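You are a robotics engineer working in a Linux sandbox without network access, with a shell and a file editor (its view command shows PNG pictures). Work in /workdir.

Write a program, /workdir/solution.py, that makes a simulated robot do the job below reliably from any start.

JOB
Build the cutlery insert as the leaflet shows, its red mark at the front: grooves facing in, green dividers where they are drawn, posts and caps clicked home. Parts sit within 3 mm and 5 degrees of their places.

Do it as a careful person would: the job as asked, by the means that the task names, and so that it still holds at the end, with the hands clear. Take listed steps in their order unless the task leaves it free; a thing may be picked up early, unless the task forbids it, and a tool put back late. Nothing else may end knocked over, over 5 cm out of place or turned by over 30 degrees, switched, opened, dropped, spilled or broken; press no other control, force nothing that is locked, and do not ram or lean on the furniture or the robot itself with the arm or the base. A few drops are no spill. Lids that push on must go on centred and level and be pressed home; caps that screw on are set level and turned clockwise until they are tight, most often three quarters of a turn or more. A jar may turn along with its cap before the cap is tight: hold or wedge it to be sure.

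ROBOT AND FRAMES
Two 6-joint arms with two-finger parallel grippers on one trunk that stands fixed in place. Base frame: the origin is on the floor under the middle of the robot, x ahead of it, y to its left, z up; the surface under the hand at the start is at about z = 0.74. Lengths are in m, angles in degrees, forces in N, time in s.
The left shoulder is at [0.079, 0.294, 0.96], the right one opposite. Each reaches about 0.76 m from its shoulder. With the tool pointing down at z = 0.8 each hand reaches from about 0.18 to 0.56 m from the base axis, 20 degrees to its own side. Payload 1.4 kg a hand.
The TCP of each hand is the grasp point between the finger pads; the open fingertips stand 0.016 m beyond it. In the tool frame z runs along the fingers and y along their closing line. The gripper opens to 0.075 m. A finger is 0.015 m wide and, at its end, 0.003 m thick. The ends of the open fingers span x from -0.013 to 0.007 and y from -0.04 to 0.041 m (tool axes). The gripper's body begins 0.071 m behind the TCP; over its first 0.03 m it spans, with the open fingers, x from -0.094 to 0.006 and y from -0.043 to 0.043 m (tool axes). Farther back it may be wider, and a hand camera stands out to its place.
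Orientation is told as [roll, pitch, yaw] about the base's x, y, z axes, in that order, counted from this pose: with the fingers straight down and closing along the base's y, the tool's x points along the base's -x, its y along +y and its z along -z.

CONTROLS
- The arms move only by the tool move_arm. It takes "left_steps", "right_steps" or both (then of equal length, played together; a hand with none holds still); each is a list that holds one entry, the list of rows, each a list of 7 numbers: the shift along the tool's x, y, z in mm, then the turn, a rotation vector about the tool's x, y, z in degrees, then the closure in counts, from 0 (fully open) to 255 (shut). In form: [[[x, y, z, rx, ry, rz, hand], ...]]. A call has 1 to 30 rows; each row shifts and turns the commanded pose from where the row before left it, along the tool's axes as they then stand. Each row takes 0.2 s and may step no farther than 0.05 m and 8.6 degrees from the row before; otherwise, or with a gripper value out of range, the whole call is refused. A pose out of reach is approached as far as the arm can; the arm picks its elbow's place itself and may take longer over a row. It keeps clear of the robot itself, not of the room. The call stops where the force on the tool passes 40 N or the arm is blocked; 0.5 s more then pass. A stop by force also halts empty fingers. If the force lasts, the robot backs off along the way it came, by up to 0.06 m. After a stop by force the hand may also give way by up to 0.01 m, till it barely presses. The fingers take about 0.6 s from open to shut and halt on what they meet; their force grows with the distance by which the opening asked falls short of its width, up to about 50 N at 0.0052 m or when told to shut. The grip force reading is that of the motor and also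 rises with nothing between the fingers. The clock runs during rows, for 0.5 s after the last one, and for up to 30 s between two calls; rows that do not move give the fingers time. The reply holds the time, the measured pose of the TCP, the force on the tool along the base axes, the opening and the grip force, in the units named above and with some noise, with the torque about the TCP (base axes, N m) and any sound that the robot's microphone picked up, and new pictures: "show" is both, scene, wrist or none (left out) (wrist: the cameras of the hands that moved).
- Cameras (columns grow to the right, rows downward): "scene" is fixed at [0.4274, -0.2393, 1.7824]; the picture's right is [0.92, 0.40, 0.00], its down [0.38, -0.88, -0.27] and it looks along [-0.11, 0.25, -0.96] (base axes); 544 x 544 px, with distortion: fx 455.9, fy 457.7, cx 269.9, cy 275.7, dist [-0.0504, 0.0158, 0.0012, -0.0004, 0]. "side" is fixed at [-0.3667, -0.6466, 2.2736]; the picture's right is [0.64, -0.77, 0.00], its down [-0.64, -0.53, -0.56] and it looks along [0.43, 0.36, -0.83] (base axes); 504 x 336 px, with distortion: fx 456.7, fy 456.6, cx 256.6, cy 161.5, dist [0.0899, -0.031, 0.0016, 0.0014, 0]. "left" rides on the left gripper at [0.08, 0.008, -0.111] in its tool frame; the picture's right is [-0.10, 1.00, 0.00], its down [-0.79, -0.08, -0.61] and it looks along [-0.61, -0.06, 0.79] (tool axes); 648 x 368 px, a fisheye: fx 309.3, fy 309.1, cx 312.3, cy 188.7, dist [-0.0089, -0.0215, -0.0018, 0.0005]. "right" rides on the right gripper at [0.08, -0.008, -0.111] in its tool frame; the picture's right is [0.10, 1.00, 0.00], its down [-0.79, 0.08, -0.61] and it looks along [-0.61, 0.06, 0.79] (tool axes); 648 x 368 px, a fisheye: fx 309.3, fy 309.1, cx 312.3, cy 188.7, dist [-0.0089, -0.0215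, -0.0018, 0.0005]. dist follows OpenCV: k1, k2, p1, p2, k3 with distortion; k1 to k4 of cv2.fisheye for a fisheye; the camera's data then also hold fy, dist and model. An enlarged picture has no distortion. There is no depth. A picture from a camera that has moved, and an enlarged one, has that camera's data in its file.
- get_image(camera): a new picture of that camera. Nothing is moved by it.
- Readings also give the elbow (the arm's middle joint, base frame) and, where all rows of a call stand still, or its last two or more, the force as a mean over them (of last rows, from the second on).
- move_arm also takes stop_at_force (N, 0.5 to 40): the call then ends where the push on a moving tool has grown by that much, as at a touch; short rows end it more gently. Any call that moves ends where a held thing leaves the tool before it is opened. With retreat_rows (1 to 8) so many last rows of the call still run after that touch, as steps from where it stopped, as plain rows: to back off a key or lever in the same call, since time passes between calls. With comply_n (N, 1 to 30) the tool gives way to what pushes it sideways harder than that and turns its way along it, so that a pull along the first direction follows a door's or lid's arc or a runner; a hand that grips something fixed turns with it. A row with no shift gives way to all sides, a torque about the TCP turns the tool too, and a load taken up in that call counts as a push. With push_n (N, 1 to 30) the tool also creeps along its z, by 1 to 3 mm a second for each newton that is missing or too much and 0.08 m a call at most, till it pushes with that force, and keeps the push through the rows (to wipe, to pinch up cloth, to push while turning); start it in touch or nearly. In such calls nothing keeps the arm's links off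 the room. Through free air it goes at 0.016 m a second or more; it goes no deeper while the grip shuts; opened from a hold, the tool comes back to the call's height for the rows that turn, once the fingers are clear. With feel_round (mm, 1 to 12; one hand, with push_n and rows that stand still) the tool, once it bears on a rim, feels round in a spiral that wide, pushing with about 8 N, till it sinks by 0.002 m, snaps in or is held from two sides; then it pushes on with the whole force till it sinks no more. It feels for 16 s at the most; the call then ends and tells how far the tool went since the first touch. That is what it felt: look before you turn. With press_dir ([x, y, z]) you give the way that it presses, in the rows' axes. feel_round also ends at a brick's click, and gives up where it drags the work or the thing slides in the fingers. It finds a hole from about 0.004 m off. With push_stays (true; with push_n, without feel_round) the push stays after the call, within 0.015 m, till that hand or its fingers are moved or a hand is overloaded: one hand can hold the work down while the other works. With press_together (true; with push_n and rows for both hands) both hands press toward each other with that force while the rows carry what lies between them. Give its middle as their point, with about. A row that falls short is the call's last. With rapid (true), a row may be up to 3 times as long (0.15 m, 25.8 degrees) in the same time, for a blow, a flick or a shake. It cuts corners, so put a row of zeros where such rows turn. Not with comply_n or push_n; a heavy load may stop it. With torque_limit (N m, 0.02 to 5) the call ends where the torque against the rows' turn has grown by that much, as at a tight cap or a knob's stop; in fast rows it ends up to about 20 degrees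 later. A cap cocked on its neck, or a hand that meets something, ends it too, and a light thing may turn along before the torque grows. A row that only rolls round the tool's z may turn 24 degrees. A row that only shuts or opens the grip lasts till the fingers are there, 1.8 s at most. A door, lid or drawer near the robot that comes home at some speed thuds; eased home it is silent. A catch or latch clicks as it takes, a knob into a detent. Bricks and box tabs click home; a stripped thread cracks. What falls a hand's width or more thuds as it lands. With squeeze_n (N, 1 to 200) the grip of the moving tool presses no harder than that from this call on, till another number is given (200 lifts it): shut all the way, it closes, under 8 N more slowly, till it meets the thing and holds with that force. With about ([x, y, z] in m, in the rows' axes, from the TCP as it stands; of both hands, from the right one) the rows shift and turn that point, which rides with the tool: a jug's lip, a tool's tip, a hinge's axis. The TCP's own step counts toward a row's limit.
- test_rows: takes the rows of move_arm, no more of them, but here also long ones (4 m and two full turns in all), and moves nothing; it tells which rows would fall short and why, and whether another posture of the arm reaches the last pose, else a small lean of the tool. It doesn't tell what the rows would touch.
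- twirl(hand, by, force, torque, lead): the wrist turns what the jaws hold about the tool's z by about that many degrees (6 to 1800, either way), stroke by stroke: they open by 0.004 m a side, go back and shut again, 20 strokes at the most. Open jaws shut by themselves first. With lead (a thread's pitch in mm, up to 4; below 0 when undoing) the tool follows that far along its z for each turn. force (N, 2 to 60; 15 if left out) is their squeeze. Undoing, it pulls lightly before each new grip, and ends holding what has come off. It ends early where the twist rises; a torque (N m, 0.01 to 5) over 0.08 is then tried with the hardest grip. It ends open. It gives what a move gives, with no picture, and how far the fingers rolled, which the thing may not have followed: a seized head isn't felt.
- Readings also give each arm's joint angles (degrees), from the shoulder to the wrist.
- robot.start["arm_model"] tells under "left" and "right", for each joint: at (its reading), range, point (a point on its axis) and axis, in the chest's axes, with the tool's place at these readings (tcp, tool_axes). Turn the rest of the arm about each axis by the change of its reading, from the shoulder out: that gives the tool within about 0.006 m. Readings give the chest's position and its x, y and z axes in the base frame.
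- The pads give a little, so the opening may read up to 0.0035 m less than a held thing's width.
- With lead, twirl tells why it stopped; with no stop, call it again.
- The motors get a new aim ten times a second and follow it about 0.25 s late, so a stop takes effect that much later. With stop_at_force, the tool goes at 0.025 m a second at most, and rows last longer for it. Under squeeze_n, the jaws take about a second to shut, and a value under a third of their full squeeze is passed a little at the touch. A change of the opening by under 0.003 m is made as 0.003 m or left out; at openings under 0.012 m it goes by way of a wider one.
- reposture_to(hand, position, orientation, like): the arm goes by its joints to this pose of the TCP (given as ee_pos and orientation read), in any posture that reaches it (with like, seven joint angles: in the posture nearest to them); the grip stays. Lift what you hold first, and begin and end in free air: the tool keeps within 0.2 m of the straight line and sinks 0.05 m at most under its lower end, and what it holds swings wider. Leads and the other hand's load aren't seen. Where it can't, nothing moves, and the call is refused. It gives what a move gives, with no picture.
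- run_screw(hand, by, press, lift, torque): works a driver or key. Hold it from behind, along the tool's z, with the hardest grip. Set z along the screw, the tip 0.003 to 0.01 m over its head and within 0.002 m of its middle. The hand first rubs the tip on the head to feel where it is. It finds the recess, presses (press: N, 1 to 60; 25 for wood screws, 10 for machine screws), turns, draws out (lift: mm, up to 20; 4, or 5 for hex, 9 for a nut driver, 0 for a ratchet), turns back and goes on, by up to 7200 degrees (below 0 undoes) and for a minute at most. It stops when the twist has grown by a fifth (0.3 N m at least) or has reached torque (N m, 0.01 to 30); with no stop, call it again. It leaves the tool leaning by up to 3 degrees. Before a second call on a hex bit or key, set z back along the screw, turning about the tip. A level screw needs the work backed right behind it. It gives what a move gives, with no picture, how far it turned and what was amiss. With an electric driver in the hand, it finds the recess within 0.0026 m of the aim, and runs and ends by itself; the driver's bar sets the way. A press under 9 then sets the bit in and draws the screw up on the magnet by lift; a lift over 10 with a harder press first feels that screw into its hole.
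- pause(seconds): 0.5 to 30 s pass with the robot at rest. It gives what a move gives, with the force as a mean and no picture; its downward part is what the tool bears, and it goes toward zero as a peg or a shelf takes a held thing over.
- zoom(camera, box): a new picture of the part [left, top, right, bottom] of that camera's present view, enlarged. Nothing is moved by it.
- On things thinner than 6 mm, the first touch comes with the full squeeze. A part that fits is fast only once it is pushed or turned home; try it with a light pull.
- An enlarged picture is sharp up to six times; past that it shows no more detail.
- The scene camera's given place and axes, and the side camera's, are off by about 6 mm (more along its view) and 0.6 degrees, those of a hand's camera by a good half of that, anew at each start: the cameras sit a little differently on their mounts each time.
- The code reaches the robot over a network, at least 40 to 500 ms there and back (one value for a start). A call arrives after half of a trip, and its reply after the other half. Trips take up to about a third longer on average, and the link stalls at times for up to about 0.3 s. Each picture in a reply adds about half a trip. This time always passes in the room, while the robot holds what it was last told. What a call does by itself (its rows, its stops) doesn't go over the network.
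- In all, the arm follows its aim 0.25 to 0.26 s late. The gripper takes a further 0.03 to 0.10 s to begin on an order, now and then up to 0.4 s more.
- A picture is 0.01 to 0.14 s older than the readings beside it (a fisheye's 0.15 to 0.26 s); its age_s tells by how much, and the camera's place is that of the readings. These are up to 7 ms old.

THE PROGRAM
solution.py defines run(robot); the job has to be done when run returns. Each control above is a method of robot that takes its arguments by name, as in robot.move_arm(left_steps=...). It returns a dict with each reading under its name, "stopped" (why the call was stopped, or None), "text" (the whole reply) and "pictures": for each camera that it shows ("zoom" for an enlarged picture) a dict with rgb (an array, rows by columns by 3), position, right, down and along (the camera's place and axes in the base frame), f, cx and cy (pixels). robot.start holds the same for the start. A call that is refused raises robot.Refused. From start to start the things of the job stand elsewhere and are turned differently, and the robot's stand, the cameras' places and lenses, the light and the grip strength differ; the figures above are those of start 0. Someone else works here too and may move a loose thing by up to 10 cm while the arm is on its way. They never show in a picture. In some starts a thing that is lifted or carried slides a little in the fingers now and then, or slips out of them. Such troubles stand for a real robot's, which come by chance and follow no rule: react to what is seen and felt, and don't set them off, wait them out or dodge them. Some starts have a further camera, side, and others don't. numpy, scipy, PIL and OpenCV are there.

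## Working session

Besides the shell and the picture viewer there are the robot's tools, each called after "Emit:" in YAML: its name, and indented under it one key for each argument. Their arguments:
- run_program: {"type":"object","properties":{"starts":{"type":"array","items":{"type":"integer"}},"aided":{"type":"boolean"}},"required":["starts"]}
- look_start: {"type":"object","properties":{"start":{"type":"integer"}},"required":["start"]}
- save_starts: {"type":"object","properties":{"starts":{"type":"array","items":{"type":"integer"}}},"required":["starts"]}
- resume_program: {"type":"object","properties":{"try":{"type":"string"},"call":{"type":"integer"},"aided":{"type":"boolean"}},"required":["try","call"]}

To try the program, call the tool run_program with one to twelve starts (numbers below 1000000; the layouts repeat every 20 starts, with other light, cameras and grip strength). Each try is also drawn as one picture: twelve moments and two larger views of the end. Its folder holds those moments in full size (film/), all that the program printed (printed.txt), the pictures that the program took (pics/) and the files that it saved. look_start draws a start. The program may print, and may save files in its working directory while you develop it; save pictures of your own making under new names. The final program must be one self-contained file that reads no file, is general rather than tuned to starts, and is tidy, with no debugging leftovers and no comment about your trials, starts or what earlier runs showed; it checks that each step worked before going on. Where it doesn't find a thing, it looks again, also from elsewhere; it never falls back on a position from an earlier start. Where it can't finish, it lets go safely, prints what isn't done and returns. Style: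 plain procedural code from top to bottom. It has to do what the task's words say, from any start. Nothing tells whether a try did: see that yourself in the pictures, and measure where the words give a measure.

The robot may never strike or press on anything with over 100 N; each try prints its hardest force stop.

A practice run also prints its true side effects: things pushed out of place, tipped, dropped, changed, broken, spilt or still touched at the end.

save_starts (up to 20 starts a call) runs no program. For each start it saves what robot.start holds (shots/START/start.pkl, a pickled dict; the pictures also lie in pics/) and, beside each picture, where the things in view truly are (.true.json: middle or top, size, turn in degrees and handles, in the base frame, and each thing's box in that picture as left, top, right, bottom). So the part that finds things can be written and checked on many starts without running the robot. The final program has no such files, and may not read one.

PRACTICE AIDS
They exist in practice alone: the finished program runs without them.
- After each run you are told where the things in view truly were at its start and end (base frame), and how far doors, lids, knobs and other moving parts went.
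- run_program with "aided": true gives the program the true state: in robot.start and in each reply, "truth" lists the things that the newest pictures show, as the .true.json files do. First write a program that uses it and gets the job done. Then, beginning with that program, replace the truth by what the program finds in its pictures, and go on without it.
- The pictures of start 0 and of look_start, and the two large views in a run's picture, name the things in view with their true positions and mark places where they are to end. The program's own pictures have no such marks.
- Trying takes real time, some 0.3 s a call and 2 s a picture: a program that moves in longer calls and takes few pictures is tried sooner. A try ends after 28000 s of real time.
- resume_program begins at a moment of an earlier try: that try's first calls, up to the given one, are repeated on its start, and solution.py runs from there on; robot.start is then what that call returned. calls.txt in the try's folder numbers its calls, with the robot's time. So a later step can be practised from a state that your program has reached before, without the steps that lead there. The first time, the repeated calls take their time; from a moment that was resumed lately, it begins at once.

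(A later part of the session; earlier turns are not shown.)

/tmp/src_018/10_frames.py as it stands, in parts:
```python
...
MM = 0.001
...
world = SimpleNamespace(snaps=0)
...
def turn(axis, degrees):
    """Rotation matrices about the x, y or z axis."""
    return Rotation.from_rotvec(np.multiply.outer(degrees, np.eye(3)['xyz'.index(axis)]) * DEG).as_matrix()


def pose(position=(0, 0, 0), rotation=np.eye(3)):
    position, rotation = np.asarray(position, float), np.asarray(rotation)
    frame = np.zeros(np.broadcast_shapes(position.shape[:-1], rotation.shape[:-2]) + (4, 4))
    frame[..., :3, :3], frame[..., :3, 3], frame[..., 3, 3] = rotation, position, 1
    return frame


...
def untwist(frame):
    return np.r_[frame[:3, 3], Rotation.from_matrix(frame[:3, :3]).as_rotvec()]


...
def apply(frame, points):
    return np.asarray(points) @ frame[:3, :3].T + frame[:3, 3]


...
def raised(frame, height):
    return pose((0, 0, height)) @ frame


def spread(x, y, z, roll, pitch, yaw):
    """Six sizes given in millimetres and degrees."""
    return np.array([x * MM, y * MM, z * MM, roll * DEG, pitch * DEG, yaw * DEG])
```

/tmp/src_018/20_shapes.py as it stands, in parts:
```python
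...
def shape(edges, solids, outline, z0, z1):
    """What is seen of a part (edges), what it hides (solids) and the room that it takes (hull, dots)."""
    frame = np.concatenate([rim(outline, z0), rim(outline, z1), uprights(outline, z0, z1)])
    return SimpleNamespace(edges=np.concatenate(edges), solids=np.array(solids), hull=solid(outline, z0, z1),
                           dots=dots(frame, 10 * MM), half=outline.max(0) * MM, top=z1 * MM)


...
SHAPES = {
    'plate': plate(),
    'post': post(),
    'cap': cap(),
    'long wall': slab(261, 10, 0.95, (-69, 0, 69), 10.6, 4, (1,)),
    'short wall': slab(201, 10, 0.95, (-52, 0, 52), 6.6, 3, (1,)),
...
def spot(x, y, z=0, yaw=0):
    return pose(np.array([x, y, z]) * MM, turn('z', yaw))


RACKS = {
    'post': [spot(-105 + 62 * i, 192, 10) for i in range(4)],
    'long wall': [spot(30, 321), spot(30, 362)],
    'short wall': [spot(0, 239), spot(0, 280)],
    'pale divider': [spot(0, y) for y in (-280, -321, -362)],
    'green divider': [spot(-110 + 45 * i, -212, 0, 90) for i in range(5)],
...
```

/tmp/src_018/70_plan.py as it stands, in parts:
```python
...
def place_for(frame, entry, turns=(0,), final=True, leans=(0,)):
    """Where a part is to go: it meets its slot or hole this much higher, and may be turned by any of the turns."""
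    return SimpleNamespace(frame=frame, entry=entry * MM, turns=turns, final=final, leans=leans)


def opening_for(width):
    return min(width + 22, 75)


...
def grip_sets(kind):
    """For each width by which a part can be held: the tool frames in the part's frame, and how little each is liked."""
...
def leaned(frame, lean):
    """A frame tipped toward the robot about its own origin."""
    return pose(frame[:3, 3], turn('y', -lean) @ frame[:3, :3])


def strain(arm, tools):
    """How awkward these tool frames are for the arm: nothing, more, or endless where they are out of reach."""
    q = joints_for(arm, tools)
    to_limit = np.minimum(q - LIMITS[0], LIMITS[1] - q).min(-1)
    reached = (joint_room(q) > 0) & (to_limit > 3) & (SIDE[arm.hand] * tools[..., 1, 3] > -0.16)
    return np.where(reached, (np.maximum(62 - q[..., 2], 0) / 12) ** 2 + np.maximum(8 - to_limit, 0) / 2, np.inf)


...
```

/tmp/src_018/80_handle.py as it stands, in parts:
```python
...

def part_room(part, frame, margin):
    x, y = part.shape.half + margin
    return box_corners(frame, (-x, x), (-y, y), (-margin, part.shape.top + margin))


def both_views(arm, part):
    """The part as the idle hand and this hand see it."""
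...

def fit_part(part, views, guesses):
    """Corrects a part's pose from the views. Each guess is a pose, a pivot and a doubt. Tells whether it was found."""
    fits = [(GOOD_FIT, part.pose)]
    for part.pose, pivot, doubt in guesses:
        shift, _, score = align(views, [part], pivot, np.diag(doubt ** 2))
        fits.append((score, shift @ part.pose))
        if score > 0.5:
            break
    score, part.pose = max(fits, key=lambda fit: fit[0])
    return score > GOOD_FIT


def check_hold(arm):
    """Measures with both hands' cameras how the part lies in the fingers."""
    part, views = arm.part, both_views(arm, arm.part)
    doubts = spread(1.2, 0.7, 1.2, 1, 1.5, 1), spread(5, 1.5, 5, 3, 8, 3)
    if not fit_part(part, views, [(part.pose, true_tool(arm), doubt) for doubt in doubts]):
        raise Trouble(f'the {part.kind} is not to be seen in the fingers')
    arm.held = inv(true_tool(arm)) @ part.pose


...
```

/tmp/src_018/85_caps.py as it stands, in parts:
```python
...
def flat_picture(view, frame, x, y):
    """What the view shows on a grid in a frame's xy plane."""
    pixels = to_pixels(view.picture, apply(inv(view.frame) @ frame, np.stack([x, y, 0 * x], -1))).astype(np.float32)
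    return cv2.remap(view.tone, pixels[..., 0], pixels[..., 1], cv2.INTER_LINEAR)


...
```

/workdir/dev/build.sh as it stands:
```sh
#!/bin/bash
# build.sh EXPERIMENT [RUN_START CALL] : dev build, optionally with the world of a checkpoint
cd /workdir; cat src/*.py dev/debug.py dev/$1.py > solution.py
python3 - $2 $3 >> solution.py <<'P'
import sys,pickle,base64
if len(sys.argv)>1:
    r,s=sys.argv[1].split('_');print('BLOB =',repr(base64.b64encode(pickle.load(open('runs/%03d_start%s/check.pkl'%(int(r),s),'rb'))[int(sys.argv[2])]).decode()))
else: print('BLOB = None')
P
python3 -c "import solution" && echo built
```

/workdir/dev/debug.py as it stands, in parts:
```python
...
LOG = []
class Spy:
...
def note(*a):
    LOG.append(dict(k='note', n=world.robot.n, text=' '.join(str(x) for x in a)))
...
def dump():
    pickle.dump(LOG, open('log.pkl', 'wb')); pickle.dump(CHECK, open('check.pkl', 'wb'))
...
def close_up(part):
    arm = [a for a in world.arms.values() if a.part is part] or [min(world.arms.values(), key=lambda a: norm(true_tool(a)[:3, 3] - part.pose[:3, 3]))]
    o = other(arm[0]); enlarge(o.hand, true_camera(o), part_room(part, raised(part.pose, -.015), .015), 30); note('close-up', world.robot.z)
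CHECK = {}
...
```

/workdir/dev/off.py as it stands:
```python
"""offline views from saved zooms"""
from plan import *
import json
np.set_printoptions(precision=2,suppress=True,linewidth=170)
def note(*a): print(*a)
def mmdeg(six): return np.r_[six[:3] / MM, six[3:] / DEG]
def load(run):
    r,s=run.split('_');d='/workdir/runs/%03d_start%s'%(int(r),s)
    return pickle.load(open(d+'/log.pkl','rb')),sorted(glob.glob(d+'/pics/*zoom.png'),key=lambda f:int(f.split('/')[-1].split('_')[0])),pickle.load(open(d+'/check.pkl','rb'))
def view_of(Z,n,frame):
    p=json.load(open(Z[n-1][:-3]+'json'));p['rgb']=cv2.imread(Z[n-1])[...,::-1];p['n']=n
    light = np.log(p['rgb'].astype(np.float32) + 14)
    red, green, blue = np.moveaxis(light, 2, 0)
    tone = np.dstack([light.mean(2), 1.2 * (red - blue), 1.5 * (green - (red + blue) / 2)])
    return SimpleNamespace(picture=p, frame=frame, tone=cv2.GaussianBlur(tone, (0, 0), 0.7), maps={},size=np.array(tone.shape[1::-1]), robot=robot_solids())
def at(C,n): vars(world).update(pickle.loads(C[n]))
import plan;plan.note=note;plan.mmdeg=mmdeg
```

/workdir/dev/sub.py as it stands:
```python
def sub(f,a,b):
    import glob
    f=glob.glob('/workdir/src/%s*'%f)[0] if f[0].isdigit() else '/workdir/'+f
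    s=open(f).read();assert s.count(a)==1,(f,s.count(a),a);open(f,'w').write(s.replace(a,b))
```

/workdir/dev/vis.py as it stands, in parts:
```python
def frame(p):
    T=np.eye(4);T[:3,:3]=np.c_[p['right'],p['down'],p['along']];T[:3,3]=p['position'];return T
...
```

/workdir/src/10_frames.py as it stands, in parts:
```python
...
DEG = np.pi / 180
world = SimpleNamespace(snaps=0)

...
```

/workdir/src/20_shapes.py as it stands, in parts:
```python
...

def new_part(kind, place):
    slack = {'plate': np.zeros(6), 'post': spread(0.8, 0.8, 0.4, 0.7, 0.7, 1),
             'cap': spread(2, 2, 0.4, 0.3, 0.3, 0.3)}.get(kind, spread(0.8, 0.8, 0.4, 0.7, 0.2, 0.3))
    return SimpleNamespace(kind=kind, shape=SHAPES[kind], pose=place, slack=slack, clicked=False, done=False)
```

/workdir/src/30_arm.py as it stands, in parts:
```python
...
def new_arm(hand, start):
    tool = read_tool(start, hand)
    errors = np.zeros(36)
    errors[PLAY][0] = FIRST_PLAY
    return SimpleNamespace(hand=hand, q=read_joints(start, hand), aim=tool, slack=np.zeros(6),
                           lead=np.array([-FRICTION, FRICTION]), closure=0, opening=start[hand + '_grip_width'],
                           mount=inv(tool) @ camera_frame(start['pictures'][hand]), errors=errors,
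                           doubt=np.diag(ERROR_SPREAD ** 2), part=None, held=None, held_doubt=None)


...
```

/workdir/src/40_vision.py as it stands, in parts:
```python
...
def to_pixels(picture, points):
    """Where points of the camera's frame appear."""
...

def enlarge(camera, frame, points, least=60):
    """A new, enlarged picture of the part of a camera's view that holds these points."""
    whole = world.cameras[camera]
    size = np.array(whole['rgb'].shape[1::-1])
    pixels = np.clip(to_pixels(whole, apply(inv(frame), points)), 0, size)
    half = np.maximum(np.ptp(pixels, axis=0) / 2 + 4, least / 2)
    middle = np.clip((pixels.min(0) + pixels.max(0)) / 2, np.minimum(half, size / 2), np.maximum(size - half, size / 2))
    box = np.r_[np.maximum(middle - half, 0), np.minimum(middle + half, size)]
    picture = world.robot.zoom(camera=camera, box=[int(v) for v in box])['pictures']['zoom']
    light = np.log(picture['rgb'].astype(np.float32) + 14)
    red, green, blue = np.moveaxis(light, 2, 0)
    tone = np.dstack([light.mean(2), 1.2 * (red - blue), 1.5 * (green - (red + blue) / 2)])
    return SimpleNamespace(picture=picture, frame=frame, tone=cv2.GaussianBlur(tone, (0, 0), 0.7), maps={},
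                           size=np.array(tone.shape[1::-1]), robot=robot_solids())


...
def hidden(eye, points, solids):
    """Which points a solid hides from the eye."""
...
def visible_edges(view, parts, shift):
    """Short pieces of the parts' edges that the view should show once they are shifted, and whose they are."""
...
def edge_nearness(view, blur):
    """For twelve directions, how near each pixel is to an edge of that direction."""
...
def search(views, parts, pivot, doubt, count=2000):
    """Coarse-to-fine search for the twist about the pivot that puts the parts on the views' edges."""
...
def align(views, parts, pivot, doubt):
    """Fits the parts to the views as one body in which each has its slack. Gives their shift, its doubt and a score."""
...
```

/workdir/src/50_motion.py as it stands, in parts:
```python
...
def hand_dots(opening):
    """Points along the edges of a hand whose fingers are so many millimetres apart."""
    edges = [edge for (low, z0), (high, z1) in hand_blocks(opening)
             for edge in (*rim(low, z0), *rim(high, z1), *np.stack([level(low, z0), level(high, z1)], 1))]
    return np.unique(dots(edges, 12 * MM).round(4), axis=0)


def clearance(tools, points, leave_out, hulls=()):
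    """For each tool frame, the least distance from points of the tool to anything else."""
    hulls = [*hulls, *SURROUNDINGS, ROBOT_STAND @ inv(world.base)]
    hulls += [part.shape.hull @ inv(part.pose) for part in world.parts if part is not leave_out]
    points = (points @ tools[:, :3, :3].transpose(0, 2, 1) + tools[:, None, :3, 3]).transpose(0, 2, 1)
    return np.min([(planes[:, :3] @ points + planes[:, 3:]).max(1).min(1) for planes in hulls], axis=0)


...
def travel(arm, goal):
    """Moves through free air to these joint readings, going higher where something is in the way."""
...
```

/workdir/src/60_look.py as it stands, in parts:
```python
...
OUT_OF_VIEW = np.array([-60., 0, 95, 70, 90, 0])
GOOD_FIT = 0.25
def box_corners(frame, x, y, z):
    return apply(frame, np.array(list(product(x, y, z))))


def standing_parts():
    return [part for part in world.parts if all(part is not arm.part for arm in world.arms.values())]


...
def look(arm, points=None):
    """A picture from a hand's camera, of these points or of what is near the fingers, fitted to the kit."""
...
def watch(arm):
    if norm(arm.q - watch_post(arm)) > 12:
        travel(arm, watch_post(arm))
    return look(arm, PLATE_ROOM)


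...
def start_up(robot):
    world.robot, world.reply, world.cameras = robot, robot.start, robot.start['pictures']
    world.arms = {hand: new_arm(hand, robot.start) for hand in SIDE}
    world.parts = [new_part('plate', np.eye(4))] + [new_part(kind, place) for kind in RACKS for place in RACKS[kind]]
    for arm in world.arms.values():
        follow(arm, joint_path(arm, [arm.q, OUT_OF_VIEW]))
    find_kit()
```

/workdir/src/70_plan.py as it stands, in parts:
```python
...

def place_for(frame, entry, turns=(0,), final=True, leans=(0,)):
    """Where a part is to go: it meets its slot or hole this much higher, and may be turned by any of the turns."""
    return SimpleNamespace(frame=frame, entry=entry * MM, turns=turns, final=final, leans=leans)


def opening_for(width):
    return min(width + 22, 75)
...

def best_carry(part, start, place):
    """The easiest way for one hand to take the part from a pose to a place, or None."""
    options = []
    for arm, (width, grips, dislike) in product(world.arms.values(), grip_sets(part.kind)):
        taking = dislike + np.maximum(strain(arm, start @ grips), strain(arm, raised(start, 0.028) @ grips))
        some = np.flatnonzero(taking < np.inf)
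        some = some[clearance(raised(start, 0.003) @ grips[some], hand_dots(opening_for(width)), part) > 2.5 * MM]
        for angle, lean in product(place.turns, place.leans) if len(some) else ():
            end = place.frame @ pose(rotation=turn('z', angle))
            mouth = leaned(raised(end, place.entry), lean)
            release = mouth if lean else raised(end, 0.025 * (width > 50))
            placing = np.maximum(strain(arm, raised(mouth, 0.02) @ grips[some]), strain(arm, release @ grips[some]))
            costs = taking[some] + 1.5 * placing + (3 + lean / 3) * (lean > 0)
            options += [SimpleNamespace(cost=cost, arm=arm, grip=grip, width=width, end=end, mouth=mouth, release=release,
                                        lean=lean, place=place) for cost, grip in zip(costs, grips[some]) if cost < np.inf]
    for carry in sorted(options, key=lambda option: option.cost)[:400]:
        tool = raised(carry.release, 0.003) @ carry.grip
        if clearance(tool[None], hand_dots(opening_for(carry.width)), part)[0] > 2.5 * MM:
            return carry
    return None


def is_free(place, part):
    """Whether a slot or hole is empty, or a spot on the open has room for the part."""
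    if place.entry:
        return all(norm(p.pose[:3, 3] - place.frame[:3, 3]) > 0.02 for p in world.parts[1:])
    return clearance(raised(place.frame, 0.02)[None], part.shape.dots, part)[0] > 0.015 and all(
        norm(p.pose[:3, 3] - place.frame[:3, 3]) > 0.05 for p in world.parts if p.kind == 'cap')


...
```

```bash
cd /workdir && cat >> dev/off.py <<'E'
def overlay(views,parts,name='/workdir/v/a.png',k=2,box=None):
    ims=[]
    for v in views:
        im=(255*(cv2.resize(v.picture['rgb'][...,::-1].copy(),None,fx=k,fy=k,interpolation=cv2.INTER_CUBIC)/255.)**.6).astype(np.uint8)
        u=to_pixels(v.picture,apply(inv(v.frame),visible_edges(v,parts,np.eye(4))[0]))
        for p,q in (u+.5)*k-.5: cv2.line(im,tuple(int(a*16) for a in p*.75+q*.25),tuple(int(a*16) for a in p*.25+q*.75),(0,255,0),1,cv2.LINE_AA,4)
        ims.append(im if box is None else im[box[1]*k:box[3]*k,box[0]*k:box[2]*k])
    cv2.imwrite(name,np.hstack(ims))
E
cat > dev/t5.py <<'E'
from off import *
L,Z,C=load('18_22'); at(C,max(C))
part=[p for p in world.parts if p.kind=='long wall' and not p.done][0]; part.pose=spot(-108,0,10,-90)
views=[view_of(Z,n,f) for n,_,f in L[547]['views']]
for v in views: v.robot=v.robot[:0]
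for p in world.parts[1:5]: print(mmdeg(untwist(p.pose)))
overlay(views[1:],world.parts,k=3,box=(0,130,420,600))
E
cd dev && python3 t5.py
```

```text
[-107.87 -137.84   10.37   -0.15    0.22   -0.51]
[ 107.46 -137.67   10.48    0.06    0.4     0.38]
[-107.84  137.76   10.37   -0.1     0.17    0.25]
[107.66 137.74  10.34  -0.08   0.18   0.29]
```

View /workdir/v/a.png

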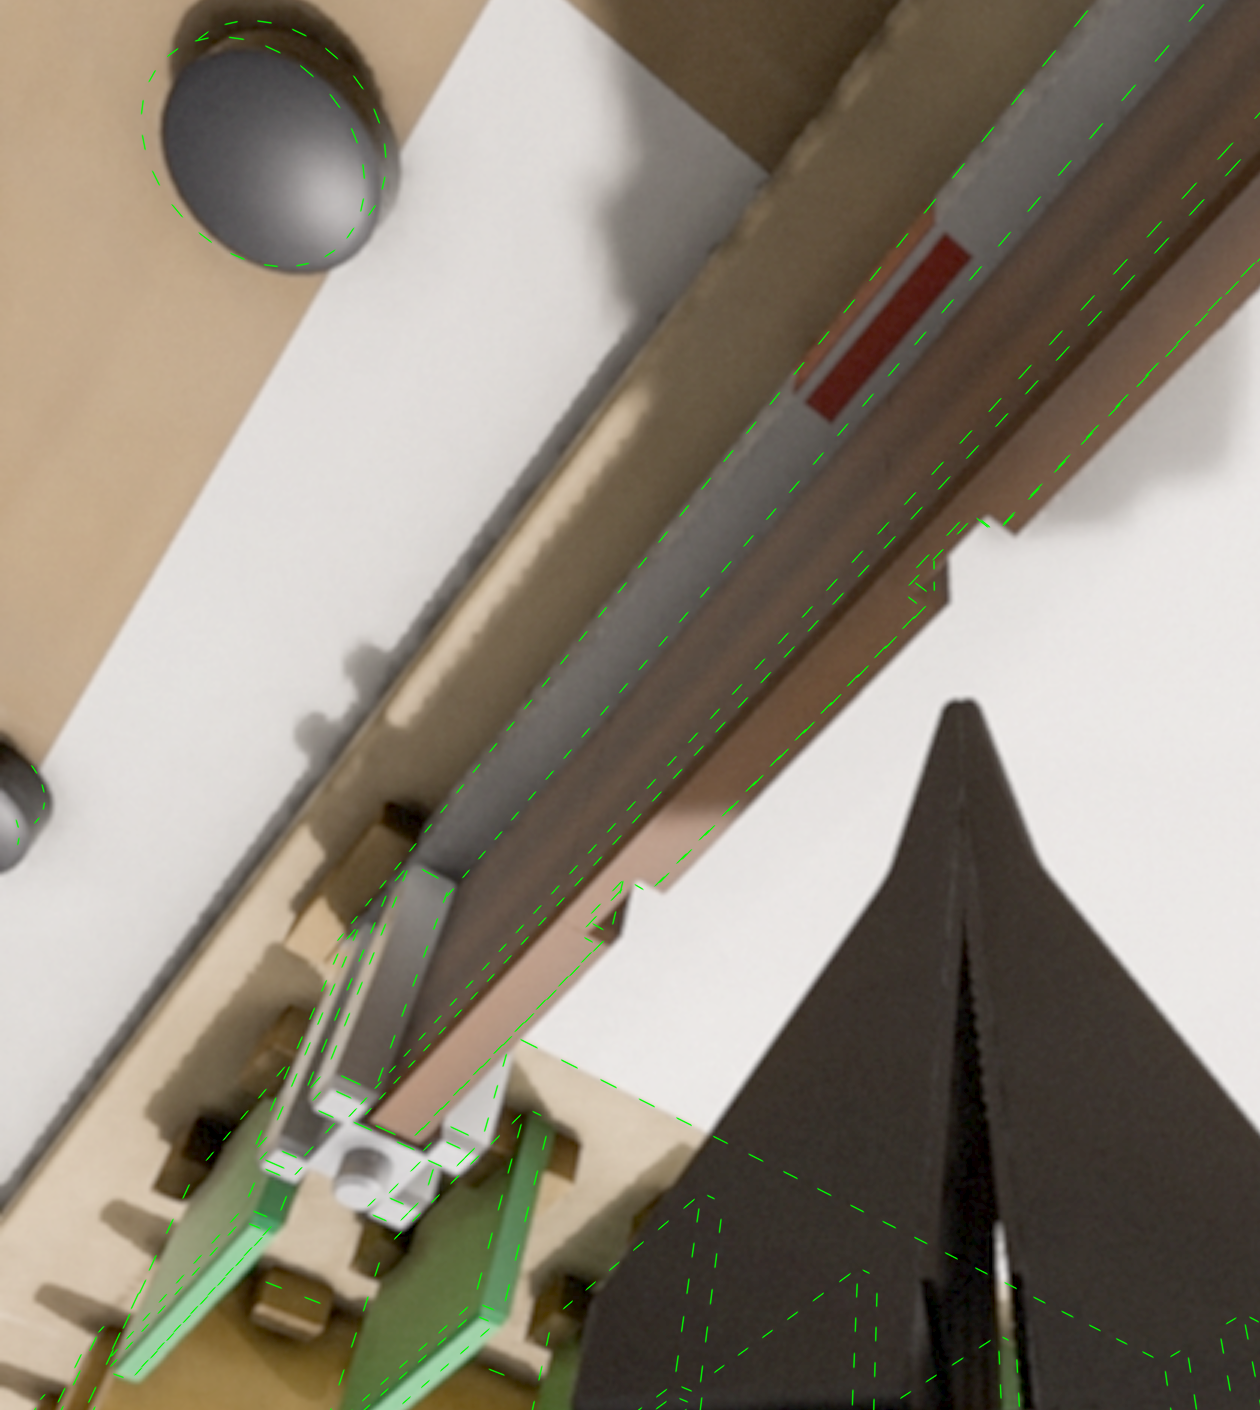

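```bash
cd /workdir && cat > dev/t5.py <<'E'
from off import *
for run,idx in (('18_22',(528,547,570,592)),('18_25',(467,486,503,520))):
    L,Z,C=load(run); at(C,max(C))
    part=[p for p in world.parts if p.kind=='long wall' and not p.done][0]; end=spot(-108,0,10,-90)
    for i in idx:
        out=[]
        for sl,ws in ((0,1),(1,1),(2,1),(1,.4)):
            views=[view_of(Z,n,f) for n,_,f in L[i]['views']]
            world.parts[0].slack=spread(1,1,.2,0,0,.1)*sl; part.pose=end; part.slack=spread(0.8, 0.8, 0.4, 0.7, 0.2, 0.3)*ws
            for v in views:
                v.robot=v.robot[:0]
                s,_,sc=align([v],world.parts,v.frame,np.diag(spread(1.2,1.2,1.2,.25,.25,.25)**2)); v.frame=inv(s)@v.frame
            s,_,sc=align(views,[part],end,np.diag(spread(.5,.5,2,.3,.6,.1)**2)); out.append('%.2f %s'%(sc,mmdeg(untwist(inv(end)@s@end))[:3].round(1)))
        print(run,i,' | '.join(out))
E
cd dev && python3 t5.py
```

```text
18_22 528 0.62 [-0.5  0.   2.3] | 0.65 [ 0.3 -0.  -0.7] | 0.64 [ 0.7  0.1 -1.4] | 0.65 [ 0.3 -0.  -0.6]
18_22 547 0.59 [-1.   0.6  3. ] | 0.66 [-1.3 -0.3  1.4] | 0.67 [-1.2 -0.4  1.1] | 0.68 [-0.6 -0.2  0.6]
18_22 570 0.60 [-1.1  0.9  1.6] | 0.67 [-1.  -0.4  1.5] | 0.66 [-1.1 -0.5  1.6] | 0.68 [-0.5 -0.2  0.6]
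18_22 592 0.57 [-1.3  0.3  4.4] | 0.63 [-1.2 -0.4  1.8] | 0.64 [-1.1 -0.3  1.1] | 0.65 [-0.6 -0.2  0.7]
18_25 467 0.58 [0.4 0.1 2.3] | 0.61 [ 0.9  0.  -0.1] | 0.61 [ 1.   0.  -0.2] | 0.61 [ 0.5 -0.   0.1]
18_25 486 0.59 [0.4 0.4 3.6] | 0.65 [-0.1 -0.2  1.1] | 0.66 [ 0.1 -0.2  0.7] | 0.66 [ 0.1 -0.1  0.5]
18_25 503 0.59 [0.2 0.4 3.9] | 0.66 [-0.1 -0.2  1.6] | 0.67 [-0.  -0.2  1.3] | 0.67 [-0.1 -0.2  1. ]
18_25 520 0.58 [0.2 0.5 3.7] | 0.65 [-0.1 -0.2  1.1] | 0.66 [ 0.1 -0.2  0.7] | 0.66 [-0.  -0.2  0.6]
```

```bash
cd /workdir && cat dev/plan.py dev/t4.py
```

```text
import sys,glob,pickle,time
exec(''.join(open(f).read() for f in sorted(glob.glob('/workdir/src/*.py'))))
np.set_printoptions(precision=0,suppress=True)
def note(*a): pass
def setup(x0,y0):
    st=pickle.load(open('/workdir/shots/0/start.pkl','rb'))
    world.base=inv(pose((x0,y0,.752)));world.arms={h:new_arm(h,st) for h in SIDE}
    world.parts=[new_part('plate',np.eye(4))]+[new_part(k,p) for k in RACKS for p in RACKS[k]]
def tell(part,c):
    q=[joints_for(c.arm,f@c.grip)[2] for f in (part.pose,c.mouth)]
    e=Rotation.from_matrix(c.grip[:3,:3]@DOWN).as_euler('ZYX',True)
    return f'{c.arm.hand[0]} c{c.cost:.1f} x{c.grip[0,3]/MM:.0f} t{-e[1]:.0f}'+(f' LEAN{c.lean}' if c.lean else '')+(' END' if c.width>50 else '')+f' q{q[0]:.0f}/{q[1]:.0f}'+('' if c.place.final else f' ->st{c.end[:2,3]/MM}{np.arctan2(c.end[1,0],c.end[0,0])/DEG:.0f}')
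def fetch(kind,place,stations=()):
    out=[]
    try:
        ps=[p for p in world.parts if p.kind==kind and not p.done]
        for _ in range(3):
            part,c=best_route(ps,place,stations);out.append(tell(part,c));part.pose=c.end;ps=[part]
            if c.place is place: part.done=True;break
    except Trouble as t: out.append('FAIL')
    print('  ',kind[:5],place.frame[:2,3]/MM,' | '.join(out))
def fit_in(kind,place,stations=()):
    if kind=='cap': world.parts.append(new_part('cap',spot(-190,place.frame[1,3]/2/MM,-12) if x0>.45 else spot(140,place.frame[1,3]/MM*1.6)))
    fetch(kind,place,stations)
if __name__=='__main__':
  for x0,y0 in eval(sys.argv[1]):
    setup(x0,y0);print(x0,y0);t=time.time()
    build(((52, 103.5), (52, -34.5), (0, 34.5), (-52, 103.5), (-52, -103.5)))
    print(round(time.time()-t,1),'s')
from off import *
import plan
plan.note=lambda *a:None
for run in ('17_1','17_8','18_28','18_30','18_31','18_36','18_34','18_39','18_22','18_23','18_25','18_33','18_37','18_24'):
    L,Z,C=load(run);at(C,min(C));world.parts=[p for p in world.parts if p.kind!='cap']
    for a in world.arms.values(): a.q=OUT_OF_VIEW
    out=[]
    for n in (1,2):
        v=view_of(Z,n,world.scene);t=time.time();sc=[]
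        for p in likely_places(v,'cap',14):
            c=new_part('cap',p);sh,_,s=align([v],[c],c.pose,np.diag(spread(2,2,.3,.1,.1,.1)**2));sc.append(round(float(s),2))
        out.append(sc)
    print(run,out[0][:9],max(out[0][4:]),out[1][:5],max(out[1][4:]),round(time.time()-t,1))
```

```bash
cd /workdir && cp -r src /tmp/src_c5 && cat > /tmp/e1.py <<'E'
import sys;sys.path.insert(0,'/workdir/dev')
from sub import sub
sub('20',"""def new_part(kind, place):
    slack = {'plate': np.zeros(6), 'post': spread(0.8, 0.8, 0.4, 0.7, 0.7, 1),
             'cap': spread(2, 2, 0.4, 0.3, 0.3, 0.3)}.get(kind, spread(0.8, 0.8, 0.4, 0.7, 0.2, 0.3))
    return SimpleNamespace(kind=kind, shape=SHAPES[kind], pose=place, slack=slack, clicked=False, done=False)
""",'''def place_for(frame, entry=0, turns=(0,), final=False, leans=(0,)):
    """Where a part can go: it meets its slot or hole this much higher, and may be turned by any of the turns."""
    return SimpleNamespace(frame=frame, entry=entry * MM, turns=turns, final=final, leans=leans)


def new_part(kind, frame, entry=0):
    """A part with its pose, the slack of that pose, and its home: the place where it last stood."""
    slack = {'plate': np.zeros(6), 'post': spread(0.8, 0.8, 0.4, 0.7, 0.7, 1),
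             'cap': spread(2, 2, 0.4, 0.3, 0.3, 0.3)}.get(kind, spread(0.8, 0.8, 0.4, 0.7, 0.2, 0.3))
    return SimpleNamespace(kind=kind, shape=SHAPES[kind], pose=frame, slack=slack, home=place_for(frame, entry),
                           clicked=False, done=False)
''')
sub('10',"world = SimpleNamespace(snaps=0)","world = SimpleNamespace(snaps=0, setbacks=0, busy=None)")
sub('30',"part=None, held=None, held_doubt=None)","part=None, held=None, width=0)")
sub('40',"def enlarge(camera, frame, points, least=60):","def enlarge(camera, frame, points):")
sub('40',"least / 2)","size[0] / 12)")
sub('60',"[new_part(kind, place) for kind in RACKS for place in RACKS[kind]]","[\n        new_part(kind, frame, 9 if kind == 'post' else 13) for kind in RACKS for frame in RACKS[kind]]")
sub('70','''def place_for(frame, entry, turns=(0,), final=True, leans=(0,)):
    """Where a part is to go: it meets its slot or hole this much higher, and may be turned by any of the turns."""
    return SimpleNamespace(frame=frame, entry=entry * MM, turns=turns, final=final, leans=leans)


''','')
sub('70','''def best_carry(part, start, place):
    """The easiest way for one hand to take the part from a pose to a place, or None."""
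    options = []
    for arm, (width, grips, dislike) in product(world.arms.values(), grip_sets(part.kind)):
        taking = dislike + np.maximum(strain(arm, start @ grips), strain(arm, raised(start, 0.028) @ grips))
        some = np.flatnonzero(taking < np.inf)
        some = some[clearance(raised(start, 0.003) @ grips[some], hand_dots(opening_for(width)), part) > 2.5 * MM]
        for angle, lean in product(place.turns, place.leans) if len(some) else ():
            end = place.frame @ pose(rotation=turn('z', angle))
            mouth = leaned(raised(end, place.entry), lean)
            release = mouth if lean else raised(end, 0.025 * (width > 50))
            placing = np.maximum(strain(arm, raised(mouth, 0.02) @ grips[some]), strain(arm, release @ grips[some]))
            costs = taking[some] + 1.5 * placing + (3 + lean / 3) * (lean > 0)
            options += [SimpleNamespace(cost=cost, arm=arm, grip=grip, width=width, end=end, mouth=mouth, release=release,
                                        lean=lean, place=place) for cost, grip in zip(costs, grips[some]) if cost < np.inf]
''','''def ways_to_hold(part, start):
    """The hands, widths, grips and costs with which the part can be taken from a pose. Setbacks bring other grips in."""
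    ways = [(arm, arm.width, inv(arm.held)[None], np.zeros(1)) for arm in world.arms.values() if arm.part is part]
    if ways and start is part.pose:
        return ways
    ways, random = [], np.random.default_rng(world.setbacks)
    for arm, (width, grips, dislike) in product(world.arms.values(), grip_sets(part.kind)):
        costs = dislike + np.maximum(strain(arm, start @ grips), strain(arm, raised(start, 0.028) @ grips))
        costs += max(world.setbacks - 1, 0) * random.uniform(0, 3, len(grips))
        some = np.flatnonzero(costs < np.inf)
        some = some[clearance(raised(start, 0.003) @ grips[some], hand_dots(opening_for(width)), part) > 2.5 * MM]
        ways += [(arm, width, grips[some], costs[some])] if len(some) else []
    return ways


def best_carry(part, start, place):
    """The easiest way for one hand to take the part from a pose to a place, or None."""
    options = []
    for (arm, width, grips, taking), angle, lean in product(ways_to_hold(part, start), place.turns, place.leans):
        end = place.frame @ pose(rotation=turn('z', angle))
        mouth = leaned(raised(end, place.entry), lean)
        release = mouth if lean else raised(end, place.entry / 2 * (width > 50))
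        placing = np.maximum(strain(arm, raised(mouth, 0.02) @ grips), strain(arm, release @ grips))
        costs = taking + 1.5 * placing + (3 + lean / 3) * (lean > 0)
        options += [SimpleNamespace(cost=cost, arm=arm, grip=grip, width=width, end=end, mouth=mouth, release=release,
                                    lean=lean, place=place) for cost, grip in zip(costs, grips) if cost < np.inf]
''')
sub('70','''    if place.entry:
        return all(norm(p.pose[:3, 3] - place.frame[:3, 3]) > 0.02 for p in world.parts[1:])
    return clearance(raised(place.frame, 0.02)[None], part.shape.dots, part)[0] > 0.015 and all(
        norm(p.pose[:3, 3] - place.frame[:3, 3]) > 0.05 for p in world.parts if p.kind == 'cap')
''','''    gaps = [norm(p.pose[:3, 3] - place.frame[:3, 3]) for p in standing_parts()[1:]]
    if place.entry:
        return min(gaps) > 0.02
    return min(gaps) > 0.05 and clearance(raised(place.frame, 0.02)[None], part.shape.dots, part)[0] > 0.015
''')
E
python3 /tmp/e1.py
cat > src/65_hunt.py <<'E'
# ---------------------------------------------------------------- finding loose parts

TABLE_TILES = [box_corners(np.eye(4), (-0.29, 0.22), (y - 0.17, y + 0.17), (0,)) for y in (0, -0.28, 0.28)]


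def part_room(part, frame, margin):
    x, y = part.shape.half + margin
    return box_corners(frame, (-x, x), (-y, y), (-margin, part.shape.top + margin))


def view_from(camera, points):
    return enlarge(camera, world.scene, points) if camera == 'scene' else look(world.arms[camera], points)


def free_view(camera):
    """Brings the arms to where that camera sees the table."""
    for arm in world.arms.values():
        if arm.hand == camera:
            watch(arm)
        elif camera == 'scene' and norm(arm.q - OUT_OF_VIEW) > 12:
            travel(arm, OUT_OF_VIEW)


def fit_part(part, views, guesses, least=GOOD_FIT):
    """Corrects a part's pose from the views. Each guess is a pose, a pivot and a doubt. Tells whether it was found."""
    best, found = least, part.pose
    for part.pose, pivot, doubt in guesses:
        shift, _, score = align(views, [part], pivot, np.diag(doubt ** 2))
        if score > best:
            best, found = score + 0.06, shift @ part.pose
        if score > max(least, 0.5):
            break
    part.pose = found
    return best > least


def ground(x, y):
    """The height of the plate, the board or the table."""
    return np.select([(abs(x) < 0.122) & (abs(y) < 0.152), (x > -0.14) & (x < 0.193) & (abs(y) < 0.375)], [0.01, 0], -0.012)


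def resting_turns(kind):
    """The ways in which a loose part can stand or lie."""
    if kind == 'cap':
        return [np.eye(3)]
    step = 10 if SHAPES[kind].half[0] < 0.05 else 4
    return [turn('z', yaw) @ turn('x', roll) for roll, end in ((0, 180), (90, 360)) for yaw in range(0, end, step)]


def likely_places(view, kind, count):
    """Resting poses at which the view shows edges like those of such a part, the likeliest first."""
    body, step = SHAPES[kind], 0.003 if kind == 'cap' else 0.005
    x, y = np.mgrid[-0.29:0.22:step, -0.42:0.42:step]
    to_camera = inv(view.frame)
    grid = apply(to_camera, np.stack([x, y, ground(x, y)], -1))
    depth = np.median(grid[..., 2][grid[..., 2] > 0.1])
    near = edge_nearness(view, max(round(0.6 * step * view.picture['f'] / depth), 2))
    found = []
    for rotation in resting_turns(kind):
        rest = pose((0, 0, -(body.dots @ rotation.T)[:, 2].min()), rotation)
        edges = apply(rest, body.edges)
        edge = np.searchsorted(np.cumsum(norm(edges[:, 1] - edges[:, 0], axis=1)), np.linspace(0, 0.999, 110) * norm(edges[:, 1] - edges[:, 0], axis=1).sum())
        share = (np.arange(110) * 0.618 % 1)[:, None]
        points = edges[edge, 0] + share * (edges[edge, 1] - edges[edge, 0])
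        shown = ~hidden(view.frame[:3, 3], points, body.solids @ inv(rest))
        ends = to_pixels(view.picture, apply(to_camera, edges[edge[shown]]))
        ways = np.round(np.arctan2(*((ends[:, 1] - ends[:, 0]) * (-1, 1)).T) / np.pi * 12).astype(int) % 12
        pixels = to_pixels(view.picture, grid[:, :, None].astype(np.float32) + (points[shown] @ to_camera[:3, :3].T).astype(np.float32))
        columns, rows = np.moveaxis(np.clip(pixels + 0.5, 0, view.size - 1).astype(np.int32), -1, 0)
        score = near[ways, rows, columns].mean(-1)
        peaks = np.flatnonzero(score == cv2.dilate(score, np.ones((7, 7))))
        for i in peaks[np.argsort(-score.flat[peaks])[:count]]:
            found.append((score.flat[i], pose((x.flat[i], y.flat[i], ground(x.flat[i], y.flat[i]))) @ rest))
    note('likely', [(round(float(s), 2), (p[:2, 3] / MM).round().tolist()) for s, p in sorted(found, key=lambda option: -option[0])[:8]])
    return [place for _, place in sorted(found, key=lambda option: -option[0])[:count]]


def face_grooves(wall, view):
    """Turns a wall's pose round if the view shows its grooves on the other side."""
    fit_part(wall, [view], [(wall.pose, wall.pose, spread(1, 1, 0.3, 0.3, 0.1, 0.2))])
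    edges, scores = wall.shape.edges, []
    grooves = edges[(abs(edges[..., 0]) < wall.shape.half[0] - 0.01).all(1) & (np.ptp(edges[..., 0], axis=1) < 0.015)]
    frames = [wall.pose, wall.pose @ pose(rotation=turn('z', 180))]
    for wall.pose in frames:
        wall.shape = SimpleNamespace(**dict(vars(wall.shape), edges=grooves))
        scores.append(search([view], [wall], wall.pose, np.diag(spread(0.5, 0.2, 0.1, 0.1, 0.02, 0.05) ** 2), 100)[1])
    note('grooves', np.round(scores, 2))
    wall.shape, wall.pose = SHAPES[wall.kind], frames[int(scores[1] > scores[0] + 0.1)]
E
cat > dev/x5.py <<'E'
def run(robot):
    try:
        start_up(Spy(robot))
        for w in world.parts:
            if 'wall' in w.kind: face_grooves(w, view_from('scene', part_room(w, w.pose, 0.01)))
        view = view_from('scene', box_corners(np.eye(4), (-0.13, 0.13), (-0.03, 0.03), (0.01,)))
        x, y = np.mgrid[-125:125.1:1, -12:12.1:2] * MM
        t = flat_picture(view, pose((0, 0, .01)), x, y).mean(1); red = t[:, 1] - t[:, 2]
        note('red', red[:16], red[-16:])
        for camera in ('scene', 'left', 'right'):
            free_view(camera)
            for room in [box_corners(np.eye(4), (0.06, 0.24), (-0.2, 0.2), (0,))] + TABLE_TILES[:1 + 2 * (camera == 'scene')]:
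                out = []
                for place in likely_places(view_from(camera, room), 'cap', 6 if camera == 'scene' else 5)[:6 if len(LOG) else 0]:
                    if any(norm(place[:2, 3] - p) < .008 and c == camera for p, c in SEEN): continue
                    SEEN.append((place[:2, 3], camera))
                    cap = new_part('cap', place); v = view_from(camera, part_room(cap, place, 0.03))
                    s, _, sc = align([v], [cap], place, np.diag(spread(2.5, 2.5, .3, .1, .1, .1) ** 2))
                    out.append((round(float(sc), 2), ((s @ place)[:2, 3] / MM).round().tolist()))
                note('cands', camera, out)
    finally:
        dump()
SEEN = []
E
python3 - <<'E'
import sys;sys.path.insert(0,'/workdir/dev')
from sub import sub
sub('80','''def part_room(part, frame, margin):
    x, y = part.shape.half + margin
    return box_corners(frame, (-x, x), (-y, y), (-margin, part.shape.top + margin))


''','')
s=open('/workdir/src/80_handle.py').read();a=s.index('def fit_part');b=s.index('def check_hold');open('/workdir/src/80_handle.py','w').write(s[:a]+s[b:])
sub('dev/debug.py',", .015), 30)",", .015))")
E
dev/build.sh x5
```

```text
built
```

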